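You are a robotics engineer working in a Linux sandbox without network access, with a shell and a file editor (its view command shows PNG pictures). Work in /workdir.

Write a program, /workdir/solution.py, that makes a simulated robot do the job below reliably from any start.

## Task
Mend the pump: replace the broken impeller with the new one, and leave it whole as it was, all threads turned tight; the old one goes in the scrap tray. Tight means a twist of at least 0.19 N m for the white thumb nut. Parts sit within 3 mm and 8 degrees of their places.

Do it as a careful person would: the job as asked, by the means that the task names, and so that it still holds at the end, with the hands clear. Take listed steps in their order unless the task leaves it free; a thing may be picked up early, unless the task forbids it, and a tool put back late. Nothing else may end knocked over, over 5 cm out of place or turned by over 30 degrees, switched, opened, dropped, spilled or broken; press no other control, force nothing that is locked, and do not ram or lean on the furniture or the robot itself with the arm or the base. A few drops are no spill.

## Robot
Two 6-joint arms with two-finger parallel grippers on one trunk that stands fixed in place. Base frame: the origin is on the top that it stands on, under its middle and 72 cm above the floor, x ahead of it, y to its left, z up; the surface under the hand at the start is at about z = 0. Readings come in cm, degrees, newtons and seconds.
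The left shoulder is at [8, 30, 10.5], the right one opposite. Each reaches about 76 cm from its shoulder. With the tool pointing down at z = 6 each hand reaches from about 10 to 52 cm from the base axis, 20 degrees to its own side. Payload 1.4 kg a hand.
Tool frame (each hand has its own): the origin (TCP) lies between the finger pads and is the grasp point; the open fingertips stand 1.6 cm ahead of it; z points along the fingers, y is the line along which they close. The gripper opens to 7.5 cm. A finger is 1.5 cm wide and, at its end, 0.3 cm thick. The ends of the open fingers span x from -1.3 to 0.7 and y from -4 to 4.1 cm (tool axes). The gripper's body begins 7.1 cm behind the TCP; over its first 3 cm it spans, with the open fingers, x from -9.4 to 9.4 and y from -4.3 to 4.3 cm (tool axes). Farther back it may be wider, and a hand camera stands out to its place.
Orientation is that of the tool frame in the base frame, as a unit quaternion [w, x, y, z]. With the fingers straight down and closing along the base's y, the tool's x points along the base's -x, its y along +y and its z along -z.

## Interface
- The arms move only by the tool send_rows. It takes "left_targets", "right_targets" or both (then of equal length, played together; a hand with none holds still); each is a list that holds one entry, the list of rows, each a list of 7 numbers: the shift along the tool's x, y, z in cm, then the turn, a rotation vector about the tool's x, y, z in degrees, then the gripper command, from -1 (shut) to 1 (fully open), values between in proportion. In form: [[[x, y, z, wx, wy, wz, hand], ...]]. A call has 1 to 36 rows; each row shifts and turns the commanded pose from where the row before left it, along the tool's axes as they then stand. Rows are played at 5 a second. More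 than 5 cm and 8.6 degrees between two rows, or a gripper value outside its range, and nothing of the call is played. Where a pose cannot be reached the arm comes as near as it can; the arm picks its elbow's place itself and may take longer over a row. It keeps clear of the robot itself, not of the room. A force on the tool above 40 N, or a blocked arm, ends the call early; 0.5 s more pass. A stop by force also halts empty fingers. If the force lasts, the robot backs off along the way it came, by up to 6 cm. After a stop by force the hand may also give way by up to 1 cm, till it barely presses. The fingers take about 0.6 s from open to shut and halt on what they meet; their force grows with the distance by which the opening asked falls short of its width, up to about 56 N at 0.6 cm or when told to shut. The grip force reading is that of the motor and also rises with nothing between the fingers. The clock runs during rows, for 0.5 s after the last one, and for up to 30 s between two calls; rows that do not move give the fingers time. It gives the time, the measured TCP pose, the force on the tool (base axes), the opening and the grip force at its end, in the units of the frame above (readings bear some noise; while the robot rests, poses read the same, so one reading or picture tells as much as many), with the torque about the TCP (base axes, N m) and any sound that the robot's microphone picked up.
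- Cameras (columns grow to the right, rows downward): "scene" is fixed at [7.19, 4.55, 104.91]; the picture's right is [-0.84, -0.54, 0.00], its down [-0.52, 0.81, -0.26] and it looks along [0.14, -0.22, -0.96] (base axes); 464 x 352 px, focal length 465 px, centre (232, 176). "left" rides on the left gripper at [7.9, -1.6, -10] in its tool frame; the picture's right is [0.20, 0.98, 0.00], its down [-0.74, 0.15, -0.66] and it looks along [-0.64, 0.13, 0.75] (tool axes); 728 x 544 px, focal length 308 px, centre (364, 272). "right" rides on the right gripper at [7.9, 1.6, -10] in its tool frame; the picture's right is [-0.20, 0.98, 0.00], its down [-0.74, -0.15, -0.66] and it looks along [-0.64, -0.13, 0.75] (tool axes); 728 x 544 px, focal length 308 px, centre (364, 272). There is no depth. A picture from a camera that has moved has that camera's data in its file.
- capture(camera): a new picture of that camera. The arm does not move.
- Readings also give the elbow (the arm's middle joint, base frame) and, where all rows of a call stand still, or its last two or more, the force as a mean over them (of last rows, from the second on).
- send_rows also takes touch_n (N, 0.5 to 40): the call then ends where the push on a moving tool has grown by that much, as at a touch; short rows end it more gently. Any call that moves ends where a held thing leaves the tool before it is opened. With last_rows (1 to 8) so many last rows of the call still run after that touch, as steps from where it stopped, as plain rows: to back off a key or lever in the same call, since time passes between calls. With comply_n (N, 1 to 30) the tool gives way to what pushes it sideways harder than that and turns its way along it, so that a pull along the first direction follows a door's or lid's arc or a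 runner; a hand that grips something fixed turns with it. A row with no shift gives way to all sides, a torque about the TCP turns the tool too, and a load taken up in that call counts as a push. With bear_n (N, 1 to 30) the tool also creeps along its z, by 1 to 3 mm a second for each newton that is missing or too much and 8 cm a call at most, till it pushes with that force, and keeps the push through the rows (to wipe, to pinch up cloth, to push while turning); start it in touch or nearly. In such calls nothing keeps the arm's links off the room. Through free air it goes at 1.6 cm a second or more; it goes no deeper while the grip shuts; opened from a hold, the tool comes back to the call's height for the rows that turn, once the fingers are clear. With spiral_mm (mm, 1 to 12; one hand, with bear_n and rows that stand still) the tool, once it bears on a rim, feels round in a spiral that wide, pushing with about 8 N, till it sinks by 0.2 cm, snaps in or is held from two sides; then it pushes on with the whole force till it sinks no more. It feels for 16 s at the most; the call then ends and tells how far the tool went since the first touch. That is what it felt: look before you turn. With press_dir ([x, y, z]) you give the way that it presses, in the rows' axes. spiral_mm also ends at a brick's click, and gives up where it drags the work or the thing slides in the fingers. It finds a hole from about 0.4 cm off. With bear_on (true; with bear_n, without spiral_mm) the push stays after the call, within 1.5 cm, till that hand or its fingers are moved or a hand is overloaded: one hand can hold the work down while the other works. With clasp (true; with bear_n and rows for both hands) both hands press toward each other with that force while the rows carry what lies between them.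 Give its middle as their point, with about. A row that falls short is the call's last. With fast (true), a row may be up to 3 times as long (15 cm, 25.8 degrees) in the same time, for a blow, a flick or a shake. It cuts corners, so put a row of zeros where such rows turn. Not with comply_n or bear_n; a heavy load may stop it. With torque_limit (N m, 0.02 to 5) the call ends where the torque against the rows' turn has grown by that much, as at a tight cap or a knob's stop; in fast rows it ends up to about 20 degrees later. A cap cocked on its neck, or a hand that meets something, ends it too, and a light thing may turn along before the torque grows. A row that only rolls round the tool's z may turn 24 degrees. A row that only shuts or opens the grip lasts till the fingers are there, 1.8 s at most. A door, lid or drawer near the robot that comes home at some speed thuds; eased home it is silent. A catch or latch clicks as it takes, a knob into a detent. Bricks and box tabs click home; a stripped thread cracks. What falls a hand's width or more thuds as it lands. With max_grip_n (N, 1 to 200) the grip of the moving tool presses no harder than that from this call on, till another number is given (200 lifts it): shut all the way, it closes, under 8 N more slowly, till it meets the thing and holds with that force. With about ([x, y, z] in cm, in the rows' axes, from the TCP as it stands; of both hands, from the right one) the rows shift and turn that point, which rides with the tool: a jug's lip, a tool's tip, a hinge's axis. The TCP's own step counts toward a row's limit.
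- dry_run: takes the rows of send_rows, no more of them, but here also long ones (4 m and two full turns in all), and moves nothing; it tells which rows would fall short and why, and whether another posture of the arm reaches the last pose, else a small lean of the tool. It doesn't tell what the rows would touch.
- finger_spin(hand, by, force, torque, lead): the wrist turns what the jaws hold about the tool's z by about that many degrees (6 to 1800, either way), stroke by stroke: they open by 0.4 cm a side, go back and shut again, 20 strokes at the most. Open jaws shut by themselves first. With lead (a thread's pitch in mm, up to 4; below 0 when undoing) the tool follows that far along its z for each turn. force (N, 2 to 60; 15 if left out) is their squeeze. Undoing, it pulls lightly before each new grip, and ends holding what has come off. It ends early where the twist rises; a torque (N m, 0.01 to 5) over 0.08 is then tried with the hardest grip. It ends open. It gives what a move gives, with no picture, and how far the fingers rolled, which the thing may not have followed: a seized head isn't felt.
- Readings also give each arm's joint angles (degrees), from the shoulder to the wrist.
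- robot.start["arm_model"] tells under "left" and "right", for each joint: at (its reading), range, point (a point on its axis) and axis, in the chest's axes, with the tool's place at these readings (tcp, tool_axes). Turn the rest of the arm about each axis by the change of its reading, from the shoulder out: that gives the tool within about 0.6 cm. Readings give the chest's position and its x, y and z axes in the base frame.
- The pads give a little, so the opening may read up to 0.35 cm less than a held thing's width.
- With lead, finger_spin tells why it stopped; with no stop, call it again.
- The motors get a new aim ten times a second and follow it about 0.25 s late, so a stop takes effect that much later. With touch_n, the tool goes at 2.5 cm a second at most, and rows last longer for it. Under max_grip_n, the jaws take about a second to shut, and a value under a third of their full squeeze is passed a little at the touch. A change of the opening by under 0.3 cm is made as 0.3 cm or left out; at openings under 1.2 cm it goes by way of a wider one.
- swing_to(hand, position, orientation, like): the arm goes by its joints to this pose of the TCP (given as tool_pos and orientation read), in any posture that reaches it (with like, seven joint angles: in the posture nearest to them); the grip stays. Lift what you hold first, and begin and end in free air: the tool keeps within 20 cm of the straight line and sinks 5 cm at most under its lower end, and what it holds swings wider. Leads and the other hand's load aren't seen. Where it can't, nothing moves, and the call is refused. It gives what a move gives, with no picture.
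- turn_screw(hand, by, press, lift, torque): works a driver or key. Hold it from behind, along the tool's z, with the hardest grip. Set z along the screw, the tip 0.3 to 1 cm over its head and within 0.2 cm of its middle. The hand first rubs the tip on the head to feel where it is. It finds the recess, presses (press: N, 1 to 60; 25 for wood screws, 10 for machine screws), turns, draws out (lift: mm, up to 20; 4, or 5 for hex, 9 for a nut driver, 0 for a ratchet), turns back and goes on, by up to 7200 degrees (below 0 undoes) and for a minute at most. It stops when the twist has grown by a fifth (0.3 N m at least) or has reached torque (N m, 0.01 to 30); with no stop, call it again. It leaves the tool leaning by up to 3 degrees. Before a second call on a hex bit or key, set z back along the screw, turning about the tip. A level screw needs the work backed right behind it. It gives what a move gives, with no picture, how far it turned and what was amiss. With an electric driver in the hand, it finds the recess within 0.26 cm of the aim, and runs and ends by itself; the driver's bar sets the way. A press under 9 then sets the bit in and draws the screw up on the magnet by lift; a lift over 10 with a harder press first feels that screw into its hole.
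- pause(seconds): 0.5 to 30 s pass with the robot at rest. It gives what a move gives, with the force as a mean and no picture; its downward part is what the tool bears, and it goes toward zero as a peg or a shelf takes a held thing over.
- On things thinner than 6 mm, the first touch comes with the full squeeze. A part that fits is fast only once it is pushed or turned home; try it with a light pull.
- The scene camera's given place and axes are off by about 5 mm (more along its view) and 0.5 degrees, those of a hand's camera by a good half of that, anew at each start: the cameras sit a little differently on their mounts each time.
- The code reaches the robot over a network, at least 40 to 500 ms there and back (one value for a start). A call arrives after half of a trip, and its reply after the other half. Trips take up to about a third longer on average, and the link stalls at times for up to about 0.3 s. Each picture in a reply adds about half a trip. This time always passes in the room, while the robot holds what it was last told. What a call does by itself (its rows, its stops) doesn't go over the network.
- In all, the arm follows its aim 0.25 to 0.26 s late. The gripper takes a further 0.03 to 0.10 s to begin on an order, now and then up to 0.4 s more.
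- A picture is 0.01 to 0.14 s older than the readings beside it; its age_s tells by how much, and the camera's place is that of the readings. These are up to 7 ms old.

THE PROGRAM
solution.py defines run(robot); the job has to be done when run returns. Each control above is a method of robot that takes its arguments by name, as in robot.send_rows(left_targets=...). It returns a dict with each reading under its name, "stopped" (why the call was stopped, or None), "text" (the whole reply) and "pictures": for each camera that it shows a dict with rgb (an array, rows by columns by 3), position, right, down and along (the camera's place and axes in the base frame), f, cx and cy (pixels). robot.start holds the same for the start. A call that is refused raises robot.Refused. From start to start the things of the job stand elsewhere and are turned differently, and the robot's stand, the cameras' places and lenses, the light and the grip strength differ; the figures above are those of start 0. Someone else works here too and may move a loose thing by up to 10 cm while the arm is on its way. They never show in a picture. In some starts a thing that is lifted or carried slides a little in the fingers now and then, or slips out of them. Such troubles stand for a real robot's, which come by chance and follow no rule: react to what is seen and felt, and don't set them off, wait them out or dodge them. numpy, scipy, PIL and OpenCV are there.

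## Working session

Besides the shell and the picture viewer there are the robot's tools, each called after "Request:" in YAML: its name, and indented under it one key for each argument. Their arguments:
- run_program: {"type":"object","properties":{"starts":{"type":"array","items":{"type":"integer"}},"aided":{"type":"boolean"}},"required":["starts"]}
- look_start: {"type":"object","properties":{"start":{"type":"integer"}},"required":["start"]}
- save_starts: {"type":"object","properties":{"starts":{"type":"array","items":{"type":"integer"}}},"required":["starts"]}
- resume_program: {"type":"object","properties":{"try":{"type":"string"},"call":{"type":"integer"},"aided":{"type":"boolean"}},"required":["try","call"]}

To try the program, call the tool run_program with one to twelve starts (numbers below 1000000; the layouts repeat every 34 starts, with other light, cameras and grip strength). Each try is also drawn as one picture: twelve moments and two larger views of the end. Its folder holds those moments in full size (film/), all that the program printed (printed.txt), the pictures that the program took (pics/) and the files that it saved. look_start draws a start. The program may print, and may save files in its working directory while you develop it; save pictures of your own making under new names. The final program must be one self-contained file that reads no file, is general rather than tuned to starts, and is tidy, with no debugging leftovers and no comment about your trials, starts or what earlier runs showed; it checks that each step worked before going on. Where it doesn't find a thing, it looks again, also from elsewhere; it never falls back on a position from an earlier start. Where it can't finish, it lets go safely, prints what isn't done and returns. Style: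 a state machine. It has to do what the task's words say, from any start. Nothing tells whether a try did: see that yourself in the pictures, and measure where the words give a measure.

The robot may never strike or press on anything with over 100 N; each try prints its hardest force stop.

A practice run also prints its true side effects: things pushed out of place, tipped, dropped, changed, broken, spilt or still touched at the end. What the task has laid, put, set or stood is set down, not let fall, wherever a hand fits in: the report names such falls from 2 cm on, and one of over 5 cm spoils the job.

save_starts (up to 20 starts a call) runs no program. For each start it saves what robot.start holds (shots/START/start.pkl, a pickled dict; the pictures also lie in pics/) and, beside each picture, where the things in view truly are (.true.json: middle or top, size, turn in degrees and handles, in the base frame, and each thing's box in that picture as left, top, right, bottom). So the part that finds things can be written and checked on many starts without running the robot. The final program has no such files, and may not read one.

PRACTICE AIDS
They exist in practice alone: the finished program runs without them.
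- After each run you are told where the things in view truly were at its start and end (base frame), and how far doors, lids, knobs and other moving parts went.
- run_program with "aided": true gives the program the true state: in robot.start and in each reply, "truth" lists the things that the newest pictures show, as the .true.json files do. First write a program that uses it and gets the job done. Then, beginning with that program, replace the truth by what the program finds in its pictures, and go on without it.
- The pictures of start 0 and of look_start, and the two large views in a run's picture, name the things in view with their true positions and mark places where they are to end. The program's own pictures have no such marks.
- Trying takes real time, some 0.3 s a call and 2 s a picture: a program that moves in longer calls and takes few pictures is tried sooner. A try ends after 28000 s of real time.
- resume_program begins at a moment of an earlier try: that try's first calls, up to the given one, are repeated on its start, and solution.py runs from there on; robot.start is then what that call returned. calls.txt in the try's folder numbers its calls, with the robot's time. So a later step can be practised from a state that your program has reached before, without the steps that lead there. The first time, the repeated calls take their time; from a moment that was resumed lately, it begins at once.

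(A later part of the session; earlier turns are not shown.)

```bash
cd /workdir; cat src/c_shapes.py src/d_arm.py
```

```text
# ---------------------------------------------------------------- the shapes of the things
# Each part has its origin under its middle. The pump's origin is on the table, under its shaft.

STUDS = [polar(5.4, angle) for angle in (90, 210, 330)]
COVER_SEAT, NUT_SEAT, CAP_SEAT, IMPELLER_SEAT = 7.9, 8.5, 9.5, 6.5

FINGER_EDGES = [  # of the open right hand, as its camera sees them; the left is its mirror image
    ((0.69, -5.59, -4.08), (0.68, -4.44, -1.36), 21), ((0.60, -4.28, -0.19), (0.62, -3.99, 1.29), 6),
    ((0.46, -4.05, 1.70), (0.59, -3.78, 1.44), 3), ((0.41, -3.74, 1.49), (-0.11, -3.73, 1.45), 3),
    ((-0.60, -3.71, 1.30), (-4.04, -3.92, -2.33), 26), ((-4.76, 3.97, -3.11), (-0.72, 3.76, 1.37), 34),
    ((-0.30, 3.82, 1.65), (0.34, 3.83, 1.63), 3), ((0.59, 3.92, 1.42), (0.54, 4.06, 1.65), 3),
    ((0.54, 4.11, 1.21), (0.55, 4.37, -0.27), 6), ((0.57, 4.62, -1.42), (0.56, 6.04, -4.82), 29)]


def finger_outline(mirror):
    shape = Outline()
    for a, b, count in FINGER_EDGES:
        shape.line(np.multiply(a, (1, mirror, 1)), np.multiply(b, (1, mirror, 1)), count)
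    return shape


def nut_outline():
    shape = Outline(1.0).ring((0, 0, 1.5), 1.26, 30).ring((0, 0, 1.5), 0.29, 10)  # top and hole
    shape.ring((0, 0, 0.48), 1.26, 26).pillar(0, 0, 1.27, 0.5, 1.45, 3)  # grip
    return shape.ring((0, 0, 0), 0.65, 16).ring((0, 0, 0), 0.29, 10).pillar(0, 0, 0.65, 0.04, 0.45, 2)  # neck


def cap_outline():
    shape = Outline(0.75).ring((0, 0, 1.5), 0.67, 24).ring((0, 0, 0.02), 0.825, 28).ring((0, 0, 0.02), 0.3, 12)
    return shape.pillar(0, 0, 0.825, 0.06, 1.25, 7).solid(0, 0, 0.62, 1.2, 1.46)


def impeller_outline(vanes):
    shape = Outline(1.5).ring((0, 0, 0.3), 2.9, 60).solid(0, 0, 0.85, 0, 1.4)  # disc
    shape.ring((0, 0, 3), 0.89, 20).ring((0, 0, 3), 0.42, 10).pillar(0, 0, 0.89, 1.4, 2.9, 6)  # hub
    vane = Outline()
    for y in (-0.13, 0.13):
        vane.line((1.0, y, 1.13), (2.8, y, 1.05), 6)
    for place in turned(vanes):
        shape.join(vane, place)
    return shape


def cover_outline():
    shape = Outline(1.5).ring((0, 0, 4.18), 1.73, 30).ring((0, 0, 4.18), 1.37, 30)  # spout
    third = Outline().ring((0, 0, 0.58), 4.1, 20, (15, 105)).ring((5.4, 0, 0.58), 0.365, 8)  # rim and lug
    for y in (-0.91, 0.91):
        third.line((4.1, y, 0.58), (6.3, y, 0.58), 8)
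    third.line((6.3, -0.91, 0.58), (6.3, 0.91, 0.58), 5).solid(4.6, 0, 0.9, 0, 0.5).solid(5.5, 0, 0.9, 0, 0.5)
    for place in turned(map(bearing, STUDS)):
        shape.join(third, place)
    return shape.solid(0, 0, 4.04, 0, 0.55).solid(0, 0, 1.68, 0, 4.12)


def body_outline(uncovered):
    shape = Outline(8.0).box(-8.4, 8.4, -6.67, 6.67, 0.75, 0.5)  # base plate
    third = Outline().solid(5.3, 0, 0.95, 6.6, 7.75)
    if uncovered:  # the housing's rim, its lugs and their studs
        z = 7.82
        shape.ring((0, 0, z), 3.5, 54)
        third.ring((0, 0, z), 4.06, 14, (19, 101)).pillar(5.4, 0, 0.3, 8.0, 8.9, 3)
        for way in (-1, 1):
            third.line((4, 1.15 * way, z), (5.78, 0.87 * way, z), 7)
            third.line((5.78, 0.87 * way, z), (6.27, 0.38 * way, z), 2)
        third.line((6.27, -0.38, z), (6.27, 0.38, z), 2)
    for place in turned(map(bearing, STUDS)):
        shape.join(third, place)
    return shape.solid(0, 0, 3.95, 5, 7.75).solid(4.5, 0, 3.2, 0, 5).solid(0, 0, 0.4, 7, 10.3)


def tray_outline(height):
    return Outline(height).box(-6.95, 6.95, -6.95, 6.95, height, 0.4, corner=1.2)


def leaflet_outline():
    """The leaflet stands on its lower edge, along y, and leans away along x."""
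    sheet = Outline().line((0, -21, 0), (0, 21, 0), 70).line((29.7, -21, 0), (29.7, 21, 0), 20)
    for y in (-21, 21):
        sheet.line((0, y, 0), (29.7, y, 0), 24)
    sheet.box(1.5, 11.8, -19.7, -6.9, 0, 0.6)  # a dark panel printed on it
    return Outline().join(sheet, pose((0, 0, 0.2), (0, -62, 0)))


# ---------------------------------------------------------------- an arm

class Trouble(Exception):
    """A step did not work."""


class Moved(Trouble):
    """The pump or a tray is not where it was."""


class Arm:
    """One arm. Its methods take true poses; pictures of level things correct its readings."""

    JOINTS = (0, 1, 3, 4, 5, 6)

    def __init__(self, robot, side):
        self.robot, self.side = robot, side
        self.mirror = 1 if side == "right" else -1
        model = robot.start["arm_model"][side]
        chest = np.array(robot.start["chest position"], float)
        self.home = np.array(model["at"], float)[list(self.JOINTS)]
        self.limits = np.array(model["range"], float)[list(self.JOINTS)]
        self.axes = np.array(model["axis"], float)[list(self.JOINTS)]
        self.pivots = np.array(model["point"], float)[list(self.JOINTS)] + chest
        turn = Rotation.from_matrix(np.array(model["tool_axes"], float).T).as_rotvec()
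        self.home_tool = pose(chest + model["tcp"], np.degrees(turn))
        self.base = self.pivots[0, :2]
        self.errors = np.zeros(12)  # each joint's offset, and its sag under the hand's weight
        self.sightings = []
        self.note(robot.start)
        self.command = self.read.copy()
        self.hand = 1.0
        self.given_mount = inv(self.read) @ camera_pose(robot.start["pictures"][side])
        self.mount = None  # the camera's pose on the hand, once it has been measured

    # ---- readings and kinematics

    def note(self, reply):
        self.reply = reply
        w, x, y, z = reply[self.side + "_orientation"]
        self.read = pose(reply[self.side + "_tool_pos"], np.degrees(Rotation.from_quat([x, y, z, w]).as_rotvec()))
        self.joints = np.array(reply[self.side + "_joint angles"], float)[list(self.JOINTS)]
        self.gap = reply[self.side + "_finger_gap"]
        self.force = np.array(reply[self.side + "_force"], float)
        self.torque = np.array(reply[self.side + "_wrist_torque"], float)
        return reply

    def chain(self, joints):
        """The tool's pose, and the joints' axes and pivots, at these joint angles."""
        T, axes, pivots = np.eye(4), [], []
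        for axis, pivot, angle in zip(self.axes, self.pivots, joints - self.home):
            axes.append(T[:3, :3] @ axis)
            pivots.append(apply(T, pivot))
            T = T @ pose(pivot, axis * angle) @ pose(-pivot)
        return T @ self.home_tool, np.array(axes), np.array(pivots)

    def sensitivity(self, joints, point):
        """How a point on the tool shifts and turns for each unit of self.errors."""
        tool, axes, pivots = self.chain(joints)
        motion = np.vstack([np.radians(np.cross(axes, point - pivots)).T, axes.T])
        load = (np.cross(apply(tool, (-3, 0, -11)) - pivots, (0, 0, -1)) * axes).sum(1) / 30
        return np.hstack([motion, motion * load])

    def correction(self, joints):
        """What takes a read pose to the true one at these joint angles."""
        tcp = self.chain(joints)[0][:3, 3]
        error = self.sensitivity(joints, tcp) @ self.errors
        return pose(tcp + error[:3], error[3:]) @ pose(-tcp)

    @property
    def tool(self):
        return self.correction(self.joints) @ self.read

    def solve(self, target):
        """The joint angles, elbow up, whose reading is the target; None if out of reach."""
        wrist = apply(target, (-4.3, 0, -13))[:2] - self.base
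        swing = bearing(wrist) * self.axes[0, 2]
        roll = wrap(bearing(wrist) - bearing(-target[:2, 0]))
        joints = np.array([swing, 2.0 * (norm(wrist) - 27), 90 - 1.5 * (norm(wrist) - 30), 75, 90, roll])
        for _ in range(25):
            tool, axes, pivots = self.chain(joints)
            error = np.concatenate([target[:3, 3] - tool[:3, 3], turn_of(target @ inv(tool))])
            if norm(error) < 0.01:
                return joints
            motion = np.vstack([np.radians(np.cross(axes, tool[:3, 3] - pivots)).T, axes.T])
            step = np.linalg.solve(motion.T @ motion + 1e-4 * np.eye(6), motion.T @ error)
            joints = joints + step * min(1.0, 20 / np.abs(step).max())
        return None

    def as_read(self, target):
        """The reading at which the tool truly is at the target, and its joint angles."""
        joints = self.solve(target)
        if joints is None:
            return inv(self.correction(self.joints)) @ target, None
        goal = inv(self.correction(joints)) @ target
        return goal, self.solve(goal)

    def margin(self, joints):
        """Degrees to the nearest joint stop."""
        return float(np.minimum(joints - self.limits[:, 0], self.limits[:, 1] - joints).min())

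    def links(self, joints):
        """Points along the middle of the arm, from the shoulder to the wrist."""
        pivots = self.chain(joints)[2]
        return np.vstack([np.linspace(pivots[1], pivots[2], 5), np.linspace(pivots[2], pivots[3], 9), pivots[4:]])

    def learn(self, view, outline, place, floor, anchored=False):
        """Fit the joints' errors to all sightings of things that stand level on a floor of known height.

        Anchored sightings are all of one thing in one place. Corrects the view, and gives the place anew.
        """
        middle = pose(outline.middle)
        noise = np.array([0.12, 0.12, 0.06 + 0.2 / outline.size, 2.2 / outline.size, 2.2 / outline.size, 0.5])
        weights = np.array([anchored, anchored, 1, 1, 1, anchored]) / noise
        self.sightings.append((view.joints, inv(view.correction) @ place @ middle, floor + middle[2, 3], weights))
        rows = [np.diag(1 / np.array([1.5] * 6 + [0.2, 1.0, 1.5, 1.5, 0.7, 0.3] + [3.0, 3.0, 6.0]))]
        values = [np.zeros(15)]
        for joints, seen, height, weights in self.sightings:
            first = self.sightings[0][1] if weights[0] else seen
            level = upright(*first[:2, 3], height, yaw_of(first))
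            slope = np.hstack([self.sensitivity(joints, seen[:3, 3]), -np.eye(6)[:, [0, 1, 5]]])
            rows.append(slope * weights[:, None])
            values.append(np.concatenate([(level - seen)[:3, 3], turn_of(level @ inv(seen))]) * weights)
        self.errors = np.linalg.lstsq(np.vstack(rows), np.concatenate(values), rcond=None)[0][:12]
        change = self.correction(view.joints) @ inv(view.correction)
        view.camera, view.tool, view.correction = change @ view.camera, change @ view.tool, change @ view.correction
        return change @ place

    # ---- pictures

    def look(self):
        picture = self.robot.capture(camera=self.side)["pictures"][self.side]
        self.read = camera_pose(picture) @ inv(self.given_mount)
        view = View(picture, self.tool @ self.mount, self.tool, self.gap)
        view.joints, view.correction = self.joints, self.correction(self.joints)
        return view

    def prospect(self, tool):
        """What a picture would take in from this tool pose."""
        return View(self.robot.start["pictures"][self.side], tool @ self.mount, tool, 7.5)

    def find_fingers(self):
        """Measure how the camera sits on the hand, from the open fingers' outline."""
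        picture = self.robot.capture(camera=self.side)["pictures"][self.side]
        given = self.given_mount
        view = View(picture, given)
        steps = [(*(given[:3, 2] * d), 0, 0, 0) for d in np.arange(-0.9, 1, 0.3)]
        shape = finger_outline(self.mirror)
        fit = view.find(shape, np.eye(4), (0.5, 0.5, 0.5, 0.01, 0.01, 0.01), 19, steps)
        log("fingers", (round(fit.score, 2), fit.place[:3, 3]))
        if fit.score > 0.75:
            self.mount = shifted(given, -fit.place[:3, 3])

    # ---- motion

    def rows(self, steps, shift, turn):
        """Rows from the present command on. A step is a pose, an opening (float) or a wait (int)."""
        rows, here, hand = [], self.command, self.hand
        for step in steps:
            if isinstance(step, int):
                rows += [[0.0] * 6 + [hand]] * step
            elif isinstance(step, float):
                hand = round(float(np.clip(step / 3.75 - 1, -1, 1)), 2)
                rows.append([0.0] * 6 + [hand])
            else:
                start, whole = here, offset(here, self.as_read(step)[0])
                count = int(np.ceil(max(norm(whole[:3]) / shift, norm(whole[3:]) / turn, 1e-6)))
                for k in range(1, count + 1):
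                    row = np.round(offset(here, start @ pose(whole[:3] * k / count, whole[3:] * k / count)), 2)
                    rows.append([*map(float, row), hand])
                    here = here @ pose(row[:3], row[3:])
        return rows

    def go(self, *steps, shift=3.0, turn=8.0, **options):
        """Play the steps, with straight lines between poses; gives why it stopped, or None."""
        rows = self.rows(steps, shift, turn)
        if turn > 8.5:
            options["fast"] = True
        for first in range(0, len(rows), 36):
            part = rows[first:first + 36]
            reply = self.note(self.robot.send_rows(**{self.side + "_targets": [part]}, **options))
            for row in part:
                self.command = self.command @ pose(row[:3], row[3:6])
            self.hand = part[-1][6]
            stop = reply["stopped"] or next((key for key in reply if "out of reach" in key), None)
            if stop or {"bear_n", "comply_n"} & set(options):
                self.command = self.read.copy()
            if stop:
                return stop
        return None

    @property
    def aim(self):
        """The true pose that the present command stands for."""
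        return self.correction(self.joints) @ self.command

    def settle(self, target, within=0.06, lean=0.7, tries=6):
        """Correct the command until the tool rests at the target."""
        for _ in range(tries):
            error = offset(self.tool, target)
            away = target[:3, 3] - self.tool[:3, 3]
            if norm(away[:2]) < within and abs(away[2]) < 2 * within and norm(error[3:]) < lean:
                break
            if self.go(self.aim @ pose(0.7 * error[:3], 0.5 * error[3:]), 3):
                break
```

```bash
cd /workdir; cat src/e_bench.py src/f1_mover.py
```

```text
# ---------------------------------------------------------------- the bench

class Part:
    """A loose part: its looks, how it is gripped and fitted, and where it is."""

    def __init__(self, name, outline, seat, radius, height, width, hold, entry, period, yaws=(0,), tilts=(), warmth=0):
        self.name, self.outline = name, outline
        self.seat = seat      # its pose in the pump
        self.radius, self.height = radius, height
        self.width = width    # of the piece that the fingers grip
        self.hold = hold      # the height of the fingertips over its foot
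        self.entry = entry    # how far over its seat it meets its stud or shaft
        self.period = period  # the turn after which it fits again
        self.yaws = yaws      # the turns at which it looks different
        self.tilts = tilts    # those at which it may come to rest after a fall
        self.warmth = warmth  # of its colour: more (1) or less (-1) than the table's, or no telling (0)
        self.small = radius < 2
        self.leeway = (1, 1, 0.05, 0.3, 0.3, 10) if self.small else (1, 1, 0.3, 1.5, 1.5, 5)  # for fits on a floor
        self.fitted = True
        self.proud = 0.0      # how far it was seen to stand over its seat
        self.undone = 0.0     # how far a nut is turned off its seat
        self.berth = None     # the spot on the table that is kept free for it
        self.place = None     # its pose while it lies on the bench
        self.lost = False     # it is not at that place, and has to be looked for
        self.fallen = False   # it may lie there any way up
        self.gripped = None   # its pose in the tool's axes as it was gripped,
        self.held = None      # and as it was last seen there

    @property
    def spot(self):
        return apply(self.place, self.outline.middle)[:2]

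    def lowest(self, place):
        return float(min(apply(place, self.outline.points)[:, 2].min(), place[2, 3]))

    def attitudes(self, tilt):
        """The poses in which it lies on a floor at this tilt, with its middle over the origin."""
        yaws = range(0, 360, 20) if 0 < tilt < 180 else yaw_of(self.place) + np.array(self.yaws)
        places = [turn @ pose(turn=(0, tilt, 0)) @ pose(-self.outline.middle) for turn in turned(yaws)]
        return [shifted(place, (0, 0, -self.lowest(place))) for place in places]

    def grasp(self, yaw, lift=0.0):
        """The tool pose at which it is gripped where it stands, or this far over that."""
        return self.place @ gripping(0, 0, self.hold + lift, yaw - yaw_of(self.place))


class Tray:
    """A square tray, known by its colour."""

    FLOOR = 0.4

    def __init__(self, name, height, coloured):
        self.name, self.height, self.coloured = name, height, coloured
        self.outline = tray_outline(height)
        self.place = None

    def find(self, view):
        """Look for the tray in a picture of the whole table; whether it was found."""
        spots = np.stack(np.meshgrid(np.arange(0, 55, 0.5), np.arange(-62, 62, 0.5), [1.0]), -1)[:, :, 0]
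        share = cv2.blur(self.coloured(*view.hues(spots).transpose(2, 0, 1)).astype(np.float32), (25, 25))
        spot = spots.reshape(-1, 3)[share.argmax()] * (1, 1, 0)
        fit = view.hunt(self.outline, [spot], 8, turned(range(0, 90, 6)), (1, 1, 0.2, 0.3, 0.3, 4), 6)[0]
        log(self.name, (round(share.max(), 2), round(fit.score, 2), f6(fit.place)))
        found = share.max() > 0.45 and fit.score > 0.6 and norm(fit.place[:3, 3] - spot) < 5
        if found:
            self.place = upright(*fit.place[:2, 3], 0, yaw_of(fit.place))
        return found

    def holds(self, part):
        """Whether the part lies flat in the tray."""
        return outside_box(self.place, (*part.spot, 0), 4.5, 4.5) < 0 and tilt_of(part.place) < 10

    def surrounds(self, view, spot):
        """Whether the picture shows the tray's colour on all sides of a spot."""
        points = np.array([(*(spot + polar(4.2, angle)), self.FLOOR) for angle in range(0, 360, 5)])
        points = points[view.shows(points)]
        share = self.coloured(*view.hues(points).T).mean() if len(points) > 10 else 0.0
        log("tray share", (len(points), round(share, 2)))
        return share > 0.75


def is_red(red, blue):
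    return (red > 0.28) & (red + blue > 0.2)


def is_blue(red, blue):
    return (blue > 0.03) & (blue - red > 0.13)


def hand_points():
    """Points on the outside of the hand, its camera and its wrist, in the tool's axes."""
    body = [(x, y, -7.1) for x in np.linspace(-9.4, 3, 7) for y in np.linspace(-4.5, 4.5, 5)]
    camera = [(x, y, z) for x, z in ((6, -8), (9.5, -8.4), (11, -10.5), (8, -13)) for y in (-3.7, -1.2, 1.2, 3.7)]
    wrist = [(-9, y, -14) for y in (-4, 0, 4)]
    return np.array(body + camera + wrist, float)


def finger_points(gap):
    """Points on the fingers at this opening, in the tool's axes."""
    return np.array([(x, side * (gap / 2 + y), z) for z, thick in ((1.6, 0.35), (0.5, 0.6), (-1, 0.9), (-3.5, 1.9))
                     for x in np.linspace(0.95 * z - 2.1, 0.6, 3) for y in (0, thick) for side in (-1, 1)])


class Bench:
    """What stands on the table, and the room that it leaves for a hand."""

    HAND = hand_points()

    def __init__(self):
        self.pump = self.leaflet = None
        self.scrap = Tray("scrap tray", 2.5, is_red)
        self.spares = Tray("spares tray", 1.2, is_blue)
        self.nuts = [Part(f"thumb nut {k + 1}", nut_outline(), upright(*stud, NUT_SEAT), radius=1.3, height=1.5,
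                          width=2.4, hold=0.3, entry=0.8, period=30, tilts=(38, 90, 180), warmth=-1)
                     for k, stud in enumerate(STUDS)]
        self.cover = Part("cover", cover_outline(), upright(0, 0, COVER_SEAT), radius=6.4, height=4.2,
                          width=3.4, hold=1.3, entry=1.4, period=360, yaws=range(-60, 60, 5))
        self.cap = Part("cap", cap_outline(), upright(0, 0, CAP_SEAT), radius=0.9, height=1.5,
                        width=1.6, hold=0.3, entry=0.8, period=360, tilts=(90, 180), warmth=1)
        self.old, self.new = (Part(name, impeller_outline(vanes), upright(0, 0, IMPELLER_SEAT), radius=2.9, height=3.0,
                                   width=1.65, hold=1.6, entry=3.8, period=60, yaws=yaws)
                              for name, vanes, yaws in (("old impeller", (), (0,)),
                                                        ("new impeller", range(30, 360, 60), range(-30, 30, 10))))
        self.new.fitted = False
        self.parts = [*self.nuts, self.cover, self.cap, self.old, self.new]

    # ---- looks

    def pump_outline(self):
        shape = body_outline(not self.cover.fitted)
        for part in self.parts:
            if part.fitted:
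                shape.join(part.outline, part.seat, edges=part is self.cover or part in self.nuts)
        return shape

    def find_pump(self, view):
        """Look for the pump in a picture of the whole table; whether it was found."""
        fits = view.hunt(self.pump_outline(), grid((12, 44), (-32, 32), 8), 8, turned(range(0, 360, 10)),
                         (1, 1, 0.5, 0.7, 0.7, 4), 12)
        log("scene pump", [(round(fit.score, 2), f6(fit.place)) for fit in fits[:1]])
        found = bool(fits) and fits[0].score > 0.55
        if found:
            self.pump = upright(*fits[0].place[:2, 3], 0, yaw_of(fits[0].place))
        return found

    def find_leaflet(self, view):
        fits = view.hunt(leaflet_outline(), grid((38, 62), (-30, 30), 6), 6, turned(range(-24, 25, 3)),
                         (1, 1, 0.3, 0.5, 0.5, 3), 8)
        log("scene leaflet", [(round(fit.score, 2), f6(fit.place)) for fit in fits[:1]])
        found = bool(fits) and fits[0].score > 0.5
        if found:
            self.leaflet = upright(*fits[0].place[:2, 3], 0, yaw_of(fits[0].place))
        return found

    def is_part(self, view, part, fit):
        """Whether a fit is a good one of this part, rather than of another or of the table's grain."""
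        middle = apply(fit.place, part.outline.middle)
        places = [(p, self.pump @ p.seat if p.fitted else p.place) for p in self.parts if p is not part and not p.lost]
        if any(place is not None and norm(apply(place, p.outline.middle) - middle) < 1.5 for p, place in places):
            return False
        if fit.score < 0.55 or fit.count < 0.3 * len(part.outline.points):
            return False
        table = np.array([s for s in grid((2, 50), (-56, 56), 4) if self.elbow_room(s[:2]) > 0.5])
        table = table[view.shows(table)]
        if not part.warmth or len(table) < 3:
            return True
        inner = middle + [(*polar(0.5 * part.radius, angle), 0) for angle in range(0, 360, 20)]
        own, wood = (np.median(view.hues(points) @ (1, -1)) for points in (inner, table))
        log("  warmth", (round(float(own), 2), round(float(wood), 2)))
        return part.warmth * (own - wood) > 0.15

    # ---- room

    @property
    def shelf(self):
        """The near corner of the shelf that overhangs the table to the left of the job's things."""
        marks = ((self.leaflet, (-22.6, 36.5)), (self.spares.place, (0.7, 9.5)), (self.scrap.place, (1.5, 63.5)))
        corners = [place[:2, 3] + step for place, step in marks if place is not None]
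        return np.array([*np.mean(corners, 0), 33.0]) if corners else None

    def shelf_room(self, links):
        return float(np.linalg.norm(np.maximum(self.shelf - links, 0), axis=1).min())

    def headroom(self, tool):
        """How far the hand's body stays from the table, the pump, the leaflet, the mast and the arms' feet."""
        points = apply(tool, self.HAND)
        pump = self.pump[:2, 3]
        towers = [((0, 0), 2.2, 100), ((0, 0), 5, 8), ((6, -30), 5, 14), ((6, 30), 5, 14),
                  (pump, 2.0, 12.1), (pump, 6.8, 10), (pump, 8.8, 7.5), (pump, 999, 0)]
        x, y, z = apply(inv(self.leaflet), points).T
        leaflet = np.maximum(0.47 * z - 0.88 * x, np.abs(y) - 21) - 0.5
        return float(min(clear_of(towers, points).min(), leaflet.min()))

    def snags(self, points, ignore):
        """How many of these points come close to anything that stands on the table."""
        solids = self.pump_outline().solid(0, -5, 1.3, 6, 8).solids
        towers = [(apply(self.pump, (x, y, 0))[:2], radius, top) for x, y, radius, _, top in solids] + [((0, 0), 5, 8)]
        for part in self.parts:
            if part is not ignore and part.place is not None:
                towers += [(part.spot, part.radius, part.place[2, 3] + 1.3), (part.spot, part.width / 2, part.height)]
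        close = clear_of(towers, points) < 0.2
        close |= (outside_box(self.pump, points, 8.4, 6.67) < 0.3) & (points[:, 2] < 0.9)
        for tray in (self.scrap, self.spares):
            close |= (np.abs(outside_box(tray.place, points, 6.8, 6.8)) < 0.7) & (points[:, 2] < tray.height + 0.2)
        return int(close.sum())

    def elbow_room(self, spot, ignore=None):
        """How far a spot on the table lies from everything that stands there or is to lie there."""
        boxes = [(self.leaflet @ pose((10, 0, 0)), 10, 21), (self.pump, 8.5, 7.5), (self.scrap.place, 7, 7),
                 (self.spares.place, 7, 7), (pose((6, -30, 0)), 6, 11), (pose((6, 30, 0)), 6, 11)]
        gaps = [norm(spot) - 6] + [outside_box(place, (*spot, 0), *halves) for place, *halves in boxes]
        for part in self.parts:
            taken = part.berth if part.place is None else part.spot
            if taken is not None and part is not ignore:
                gaps.append(norm(spot - taken) - part.radius)
        return float(min(gaps))

    def floor(self, spot):
        """The height of what a part lies on at this spot."""
        point = (*spot[:2], 0)
        in_pump = apply(inv(self.pump), point)[:2]
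        if min(norm(in_pump - stud) for stud in STUDS) < 0.6:
            return NUT_SEAT + 0.6
        if norm(in_pump) < 4:
            return NUT_SEAT if self.cover.fitted else IMPELLER_SEAT + 0.7 * (self.old.fitted or self.new.fitted)
        if any(outside_box(tray.place, point, 6.7, 6.7) < 0 for tray in (self.scrap, self.spares)):
            return Tray.FLOOR
        return 0.75 if outside_box(self.pump, point, 8.4, 6.67) < 0 else 0.0

    def passing_height(self, spot):
        """The height at which fingertips, or the foot of what they hold, pass over a spot."""
        return float(np.interp(norm(spot - self.pump[:2, 3]), (13, 19), (self.ceiling, 6.0)))

    @property
    def ceiling(self):
        return 13.5 if self.cover.fitted else 13.0


def clear_of(towers, points):
    """How far each point lies from the nearest of these upright cylinders (foot, radius, top)."""
    return np.min([np.maximum(np.linalg.norm(points[:, :2] - foot, axis=1) - radius, points[:, 2] - top)
                   for foot, radius, top in towers], 0)


def outside_box(place, points, half_x, half_y):
    beyond = np.abs(apply(inv(place), points))[..., :2] - (half_x, half_y)
    return np.linalg.norm(np.maximum(beyond, 0), axis=-1) + np.minimum(beyond.max(-1), 0)


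def levelled(place, height):
    """The upright pose with the same turn and the same point at this height."""
    x, y, z = apply(place, (0, 0, height))
    return upright(x, y, z - height, yaw_of(place))


# ---------------------------------------------------------------- getting about

class Mover:
    """An arm at the bench: it finds its way between the things there, and keeps the pump in sight."""

    ROLLS = (0, 20, -20, 40, -40, 60, -60, 80, -80, 100, -100)

    def __init__(self, arm, bench):
        self.arm, self.bench = arm, bench
        self.load = None
        self.other = None  # the other arm, which is parked while this one works
        self.parked = False
        self.waiting = np.zeros((0, 3))  # the room that this arm takes up when it is parked

    @property
    def grip(self):
        """The upright frame between the fingertips."""
        return self.arm.tool @ inv(LEANING)

    @property
    def hang(self):
        """How far the load hangs under the fingertips."""
        return max(self.load.hold, -self.load.lowest(LEANING @ self.load.held)) if self.load else 0.0

    def outward(self, spot):
        return bearing(np.asarray(spot)[:2] - self.arm.base)

    # ---- reach

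    def is_free(self, tool):
        arm, bench = self.arm, self.bench
        joints = arm.as_read(tool)[1] if bench.headroom(tool) > 1.0 else None
        if joints is None or arm.margin(joints) < 4 or bench.shelf_room(arm.links(joints)) < 6:
            return False
        return cdist(apply(tool, bench.HAND), self.other.waiting).min(initial=99) > 5

    def can_reach(self, spot, heights, yaw, lean=15):
        return all(self.is_free(gripping(*spot[:2], z, yaw, lean)) for z in heights)

    def best_yaw(self, spot, heights, rolls=ROLLS):
        yaws = (self.outward(spot) + roll for roll in rolls)
        return next((yaw for yaw in yaws if self.can_reach(spot, heights, yaw)), None)

    def heights_at(self, spot, part):
        """The least and greatest height of the fingertips as they take or leave a part at this spot."""
        return self.bench.floor(spot) + part.hold, self.bench.passing_height(spot) + part.hold

    def reaches(self, spot, part):
        return self.best_yaw(spot, self.heights_at(spot, part)) is not None

    # ---- moving

    def move(self, *steps, **options):
        """Play the steps, and notice if the load is lost; gives why it stopped, or None."""
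        self.parked = False
        stop = self.arm.go(*steps, **options)
        if self.load and self.arm.gap < self.load.width - 0.7:
            log("dropped", self.arm)
            part, self.load = self.load, None
            part.place = levelled(self.arm.tool @ part.held, 0)
            part.lost = part.fallen = True
            raise Trouble(f"the {part.name} slipped out of the fingers")
        return stop

    def glide(self, *steps, **options):
        """Play steps that should meet nothing."""
        stop = self.move(*steps, **options)
        if stop:
            raise Trouble(f"the {self.arm.side} arm was stopped: {stop}")

    def route(self, target, pull):
        """Tool poses round the arm's foot, over the target; midway they are drawn in by pull."""
        ends = []
        for grip in (self.grip, target @ inv(LEANING)):
            out = self.outward(grip[:3, 3])
            ends.append(np.array([norm(grip[:2, 3] - self.arm.base), out, wrap(yaw_of(grip) - out), grip[2, 3]]))
        change = ends[1] - ends[0]
        length = np.hypot(abs(change[0]) + 2 * pull, np.radians(change[1]) * ends[0][0])
        path = []
        for t in np.linspace(0, 1, int(max(length / 2.5, abs(change[1] + change[2]) / 12)) + 2):
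            radius, out, roll, z = ends[0] + t * change
            spot = self.arm.base + polar(radius - pull * np.sin(np.pi * t), out)
            path.append(gripping(*spot, max(z, self.bench.passing_height(spot) + self.hang), out + roll))
        return path

    def best_route(self, target):
        routes = (self.route(target, pull) for pull in (0, 3, 6, 9))
        return min(routes, key=lambda route: sum(not self.is_free(tool) for tool in route))

    def travel(self, target, rest=4):
        """Go up, across and down again to a tool pose."""
        path = self.best_route(target)
        self.glide(path[0], 1, *path[1:], 1, target, rest, shift=3.0, turn=14)
        if norm((self.arm.tool - target)[:3, 3]) > 2.5:
            raise Trouble(f"the {self.arm.side} arm was held up on its way")

    def high_pose(self, inward=0, radius=20.0):
        """A pose with the hand high, turned in by this angle from the farthest that the arm may swing out."""
        arm, bench = self.arm, self.bench
        for azimuth in range(30, -60, -5):
            ray = [(*(arm.base + polar(r, -azimuth * arm.mirror)), 37) for r in range(0, 40, 2)]
            if bench.shelf is None or bench.shelf_room(np.array(ray)) > 9:
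                break
        yaw = -max(azimuth - inward, -60) * arm.mirror
        return pointing_down(*(arm.base + polar(radius, yaw)), 15.5, yaw)

    def stand_by(self, tool):
        """Take the hand to a high pose. A hand that points ahead first swings out from under the shelf."""
        here = self.arm.tool
        if here[2, 2] > -0.6:
            foot = pose((*self.arm.base, 0))
            swing = self.outward(tool[:3, 3]) - self.outward(here[:3, 3])
            path = [foot @ turn @ inv(foot) @ here for turn in turned(np.linspace(0, swing, 9)[1:])]
        else:
            path = [shifted(here, (0, 0, max(14.5 - here[2, 3], 0)))]
        self.glide(1 if self.load else 7.5, *path, 2, tool, 4)

    def park(self):
        """Go to the resting pose, out of the other arm's way."""
        arm, rest = self.arm, self.high_pose()
        if self.parked:
            return
        if arm.sightings:
            self.travel(rest, 2)
        else:
            self.stand_by(rest)
        self.parked = True
        self.waiting = np.vstack([arm.links(arm.joints), apply(arm.tool, self.bench.HAND), [arm.tool[:3, 3]]])

    # ---- looking

    def check_camera(self):
        for inward, radius in ((0, 24), (15, 27), (30, 24), (45, 27)):
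            if self.arm.mount is None:
                self.stand_by(self.high_pose(inward, radius))
                self.arm.find_fingers()
        if self.arm.mount is None:
            raise Trouble(f"the {self.arm.side} camera does not make out its fingers")

    def loaded(self, shape, view):
        """The pump's outline with the load in front of it."""
        if self.load:
            shape.join(self.load.outline, inv(self.bench.pump) @ view.tool @ self.load.held, edges=False)
        return shape

    def calibrate(self):
        """Learn the arm's errors, and the pump's place, from three views of the pump."""
        arm, bench = self.arm, self.bench
        arm.sightings = []
        for rolls in ((0, 20, -20, 40, -40), (-70, -50, -30), (70, 50, 30)):
            yaw = self.best_yaw(bench.pump[:2, 3], [14], rolls)
            if yaw is None:
                continue
            self.travel(gripping(*bench.pump[:2, 3], 14, yaw), 6)
            view = arm.look()
            shape = self.loaded(bench.pump_outline(), view)
            fit = view.locate(shape, bench.pump, 0.75)
            log("first", view, fit)
            if fit.score > 0.6:
                bench.pump = levelled(arm.learn(view, shape, fit.place, 0, anchored=True), 9)
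        if not arm.sightings:
            raise Moved(f"the {arm.side} camera does not find the pump")

    def see_pump(self, view=None, learn=False):
        """Update the pump's pose from a picture."""
        view, bench = view or self.arm.look(), self.bench
        shape = self.loaded(bench.pump_outline(), view)
        fit = view.locate(shape, bench.pump, 0.62)
        log("pump", view, fit)
        if fit.score < 0.52:
            raise Moved("the pump is not where it was")
        place = self.arm.learn(view, shape, fit.place, 0) if learn and fit.score > 0.7 else fit.place
        bench.pump = levelled(place, 9)

    def see_load(self, view):
        """Update how the load sits in the fingers; whether that is still much as it was gripped."""
        part = self.load
        prior = view.tool @ part.gripped
        slides = [(0, 0, z, *(view.tool[:3, 1] * angle)) for z in np.arange(part.hold - part.height, 0.5, 0.3)
                  for angle in range(-30, 31, 5)]
        firm = view.find(part.outline, prior, (0.2, 0.2, 0.06, 0.3, 0.3, 1), 10)
        loose = view.find(part.outline, prior, (1, 1, 1, 8, 8, 8), 70, slides, 12)
        change = offset(prior, loose.place)
        slid = loose.support > firm.support + 0.08 and (norm(change[:3]) > 0.5 or norm(change[3:5]) > 4)
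        fit = loose if slid else firm
        log("load", view, fit)
        log("slid" if slid else "  firm", (round(firm.support, 2), round(loose.support, 2), change))
        if fit.score > 0.4:
            part.held = inv(view.tool) @ fit.place
        return fit.score > 0.4 and not slid

    def check_load(self):
        """Take a picture in which the load has to sit as it was gripped."""
        view = self.arm.look()
        if not self.see_load(view):
            raise Trouble(f"the {self.load.name} has slid in the fingers")
        return view
```

```bash
cd /workdir; cat src/f2_handler.py
```

```text
# ---------------------------------------------------------------- loose parts

class Handler(Mover):
    """It also finds, picks up and sets down the parts that lie on the bench."""

    # ---- finding

    def make_out(self, view, part, spots, spacing):
        """The best fit of a part near any of the spots, whichever way it lies; None if there is none."""
        fits = [fit for tilt in (0, *part.tilts)
                for fit in view.hunt(part.outline, spots, spacing, part.attitudes(tilt), part.leeway, 12, 3)]
        if not part.small and fits and fits[0].score < 0.7:
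            propped = spread_over((0.3, 0.9, 1.5), range(-20, 21, 10), (-10, 0, 10))
            fits += [view.find(part.outline, fit.place, (3, 3, 1.5, 20, 20, 10), 40, propped, 8) for fit in fits[:7:3]]
        fits.sort(key=lambda fit: -fit.support)
        log("  made out", [(round(f.support, 2), round(tilt_of(f.place)), f.place[:2, 3].round(1)) for f in fits[:6]])
        return next((fit for fit in fits if self.bench.is_part(view, part, fit)), None)

    def see_part(self, part):
        """Update the pose of a part that lies under the hand from a picture."""
        arm, bench = self.arm, self.bench
        view, floor = arm.look(), bench.floor(part.spot)
        if part.small:
            fit = view.find(part.outline, part.place, part.leeway, 50)
        else:
            fit = view.locate(part.outline, part.place, 0.68, part.yaws if part.period < 360 else (0,))
        if not bench.is_part(view, part, fit) or (part.fallen and part.small):
            fit = self.make_out(view, part, [np.array([*part.spot, floor])], 6)
        log(part.name, view, fit)
        if fit is None:
            part.lost = part.fallen = True
            raise Trouble(f"the {part.name} is not where it was")
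        part.place = fit.place
        if not part.small and tilt_of(fit.place) < (5 if arm.sightings else 9) and bench.floor(part.spot) < 1:
            part.place = levelled(arm.learn(view, part.outline, fit.place, bench.floor(part.spot)), 1.5)

    def outlooks(self, centre, spots):
        """Tool poses to search round a centre from, each with how well it shows each of the spots."""
        arm, bench = self.arm, self.bench
        solids, in_pump = bench.pump_outline().solids, inv(bench.pump)
        for radius, swing, roll, lean in product(range(16, 41, 6), range(-60, 61, 20), range(-100, 101, 50), (0, 15)):
            out = self.outward(centre) + swing
            tool = gripping(*(arm.base + polar(radius, out)), 14, out + roll, lean)
            if abs(out) < 100 and self.is_free(tool):
                view = arm.prospect(tool)
                hidden = behind_cylinders(apply(in_pump, spots + (0, 0, 0.5)), apply(in_pump, view.eye), solids)
                whole = np.all([view.shows(spots + (*polar(2, angle), 0.5)) for angle in range(0, 360, 90)], 0)
                yield tool, (whole & ~hidden) * np.interp(np.linalg.norm(spots - view.eye, axis=1), (25, 38), (1, 0))

    def search(self, part):
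        """Look for a lost part from one place after another, the likeliest first; whether it was found."""
        arm, bench, centre = self.arm, self.bench, part.spot
        spots = [spot for spot in grid((0, 52), (-62, 62), 4) if apply(inv(bench.leaflet), spot)[0] < 0]
        spots += [apply(bench.pump, (*spot, 0)) for spot in (*STUDS, (0, 0))]
        spots = np.array([(*spot[:2], bench.floor(spot)) for spot in spots])
        odds = 1 / (1 + (np.linalg.norm(spots[:, :2] - centre, axis=1) / 8) ** 3)
        outlooks = list(self.outlooks(centre, spots))
        arm.go(7.5)
        for _ in range(min(7, len(outlooks))):
            tool, seen = max(outlooks, key=lambda outlook: odds @ outlook[1])
            self.travel(tool)
            view = arm.look()
            fit = self.make_out(view, part, spots[seen > 0], 4)
            log("search", view, fit)
            if fit:
                part.place, part.lost = fit.place, False
                return True
            odds *= 1 - 0.9 * seen
        return False

    # ---- picking up

    def snags(self, tool, part):
        """How many points of the open hand would come close to other things than the part."""
        return self.bench.snags(apply(tool, np.vstack([finger_points(part.width + 2.6), self.bench.HAND])), part)

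    def pick_yaw(self, part, for_pump):
        """The yaw to grip a lying part at, such that the hand can also bring it to its seat."""
        spot, seat = part.spot, self.bench.pump @ part.seat
        low, high = self.heights_at(spot, part)
        for_pump = for_pump and tilt_of(part.place) < 30
        options = []
        for roll in range(-100, 101, 10):
            yaw = self.outward(spot) + roll
            there = wrap(yaw + yaw_of(seat) - yaw_of(part.place) - self.outward(seat[:3, 3]), part.period)
            cost = roll ** 2 + for_pump * there ** 2 + 1e4 * self.snags(gripping(*spot, low, yaw), part)
            options.append((cost, yaw, self.outward(seat[:3, 3]) + there))
        at_seat = (seat[2, 3] + part.hold, self.bench.ceiling + part.hold)
        for _, yaw, there in sorted(options):
            if self.can_reach(spot, (low, high), yaw) and (not for_pump or self.can_reach(seat[:2, 3], at_seat, there)):
                return yaw
        raise Trouble(f"the {part.name} is out of reach")

    def approach(self, part, for_pump):
        """Bring the open fingers over a part, and see how it lies; gives the hand's yaw."""
        self.arm.go(part.width + 2.6)
        for _ in range(4):
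            spot, tilt, yaw = part.spot, tilt_of(part.place), self.pick_yaw(part, for_pump)
            hover = part.height + (1.8 if self.arm.sightings else 4)
            self.travel(gripping(*spot, self.bench.floor(spot) + hover, yaw))
            self.see_part(part)
            if norm(part.spot - spot) < 2.5 and abs(tilt_of(part.place) - tilt) < 20:
                return yaw
        raise Trouble(f"the {part.name} does not stay in its place")

    def shut_on(self, part, place):
        """Shut the fingers on a part that lies at this pose."""
        arm = self.arm
        arm.go(0.0, 2)
        log("shut", arm)
        if abs(arm.gap - part.width) > 0.35:
            raise Trouble(f"the fingers did not get the {part.name}")
        part.held = inv(arm.tool) @ place
        part.held[1, 3] -= apply(part.held, (0, 0, part.hold + 0.6))[1]
        part.place, part.fitted, part.fallen, part.gripped, self.load = None, False, False, part.held, part

    def pick_up(self, part, for_pump=True):
        """Take a part up from where it lies, upright."""
        for _ in range(5):
            yaw = self.approach(part, for_pump)
            if tilt_of(part.place) < 30:
                break
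            self.turn_over(part)
        else:
            raise Trouble(f"the {part.name} does not stand up")
        self.glide(part.grasp(yaw, part.height + 1.2 - part.hold), 1, part.grasp(yaw, 0.6), 3, shift=1)
        self.see_part(part)
        if tilt_of(part.place) > 30:
            raise Trouble(f"the {part.name} has fallen over")
        self.arm.settle(part.grasp(yaw), 0.12, 1.0)
        self.shut_on(part, part.place)
        self.glide(shifted(self.arm.aim, (0, 0, 1.5)), 1, shift=0.75)

    def leans(self, spot, yaw, part):
        """The leans at which the hand can take or leave a small part at this spot and yaw."""
        low, high = self.heights_at(spot, part)
        if not self.can_reach(spot, (low + 3, high), yaw):
            return []
        return [lean for lean in range(-38, 43, 5) if self.can_reach(spot, (low, low + 3), yaw, lean)
                and not self.snags(gripping(*spot, low + 0.2, yaw, lean), part)]

    def turn_over(self, part):
        """Take up a small part that has fallen over, tip it as far upright as the wrist allows, and set it down."""
        arm, berth = self.arm, self.free_spot(part)
        if tilt_of(part.place) < 150:
            yaws = bearing(part.place[:2, 2]) + np.array([0, 180])
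        else:
            yaws = self.outward(part.spot) + np.array(self.ROLLS)
        takes = [(yaw, lean) for yaw in yaws for lean in self.leans(part.spot, yaw, part)]
        facing = max((self.outward(berth) + roll for roll in (70, -70, 90, -90, 50, -50, 0)),
                     key=lambda yaw: len(self.leans(berth, yaw, part)))
        options = [(tilt_of(leaning(last) @ inv(gripping(0, 0, 0, yaw, lean)) @ part.place) + 0.05 * abs(lean - 15),
                    yaw, lean, last) for (yaw, lean), last in product(takes, self.leans(berth, facing, part))]
        if not options:
            raise Trouble(f"the fingers do not get at the {part.name}")
        _, yaw, lean, last = min(options)
        log("turn over", (min(options), berth, facing))
        floor = self.bench.floor(part.spot)
        self.travel(gripping(*part.spot, floor + 3.5, yaw))
        self.see_part(part)
        x, y, z = apply(part.place, part.outline.middle)
        z = max(z - 0.6, floor + 0.3)
        self.glide(gripping(x, y, floor + 3.2, yaw, lean), 1, gripping(x, y, z + 0.3, yaw, lean), 2, shift=1)
        arm.settle(gripping(x, y, z, yaw, lean), 0.12, 1.0)
        self.shut_on(part, part.place)
        self.glide(shifted(arm.aim, (0, 0, 2.5)), 1, shift=1)
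        self.travel(gripping(*berth, 3.5, facing), 1)
        self.glide(gripping(*berth, 3.2, facing, last), 1, gripping(*berth, 2.0, facing, last), 2, shift=1)
        self.let_down(0.0)
        part.fallen, part.period = True, 30
        arm.go(part.width + 2.6)

    # ---- setting down

    def free_spot(self, part, other=None):
        """Keep a clear spot on the table for a part, that this arm and the other one, if any, can reach."""
        bench, workers = self.bench, [self, other] if other else [self]
        pump = bench.pump[:2, 3]

        def suits(spot):
            return (norm(spot - pump) > 13 and bench.elbow_room(spot, part) > part.radius + 0.5
                    and all(worker.reaches(spot, part) for worker in workers))

        def merit(spot):
            room = min(bench.elbow_room(spot, part) - max(part.radius, 2.5), 3.0)
            return room - 0.05 * norm(spot - pump) - 0.04 * max(abs(norm(spot - w.arm.base) - 31) for w in workers)

        if part.berth is None or not suits(part.berth):
            spots = [spot[:2] for spot in grid((12, 47), (-46, 46), 1.5)]
            spots = [s for s in spots if norm(s - pump) > 14 and all(20 < norm(s - w.arm.base) < 48 for w in workers)]
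            part.berth = next(filter(suits, sorted(spots, key=merit, reverse=True)), None)
        if part.berth is None:
            raise Trouble(f"there is no room to lay down the {part.name}")
        return part.berth

    def hold_over(self, spot):
        """Carry the load over a spot; gives a picture from there."""
        part = self.load
        yaw = self.best_yaw(spot, self.heights_at(spot, part))
        if yaw is None:
            raise Trouble(f"the place for the {part.name} is out of reach")
        self.travel(gripping(*spot, self.bench.floor(spot) + part.height + self.hang - part.hold + 1.0, yaw), 3)
        view = self.arm.look()
        self.see_load(view)
        return view

    def let_down(self, floor):
        """Lower the load till it touches the floor, let go and lift the hand."""
        part, arm = self.load, self.arm
        for _ in range(3):
            foot = part.lowest(arm.tool @ part.held) - floor
            stop = self.move(shifted(arm.aim, (0, 0, -max(foot, 0) - 0.8)), 2, shift=0.15, touch_n=6)
            log("touch", arm)
            if stop and part.lowest(arm.tool @ part.held) < floor + 0.7:
                break
        part.place, self.load = levelled(arm.tool @ part.held, part.outline.middle[2]), None
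        part.place[2, 3] = np.clip(part.place[2, 3], floor - 0.25, floor + 0.25)
        arm.go(part.width + 1.6, 1, shifted(arm.aim, (0, 0, part.height - part.hold + 1.2)), 4, shift=1.5)

    def set_down(self, spot):
        """Stand the load, which is held over this spot, on it, and see that it is there."""
        part, arm, floor = self.load, self.arm, self.bench.floor(spot)
        facing = yaw_of(arm.tool @ part.held)
        tools = (upright(*spot, floor, facing + roll) @ inv(part.held) for roll in self.ROLLS)
        level = next(filter(self.is_free, tools), None)
        if level is None:
            part.fallen = True
        else:
            self.glide(shifted(level, (0, 0, 1.2)), 1, shift=1)
        self.let_down(floor)
        self.see_part(part)

    def lay_down(self, other=None):
        """Set the load down on the table, where this arm and the other one, if any, can reach it."""
        spot = self.free_spot(self.load, other)
        self.hold_over(spot)
        self.set_down(spot)
```

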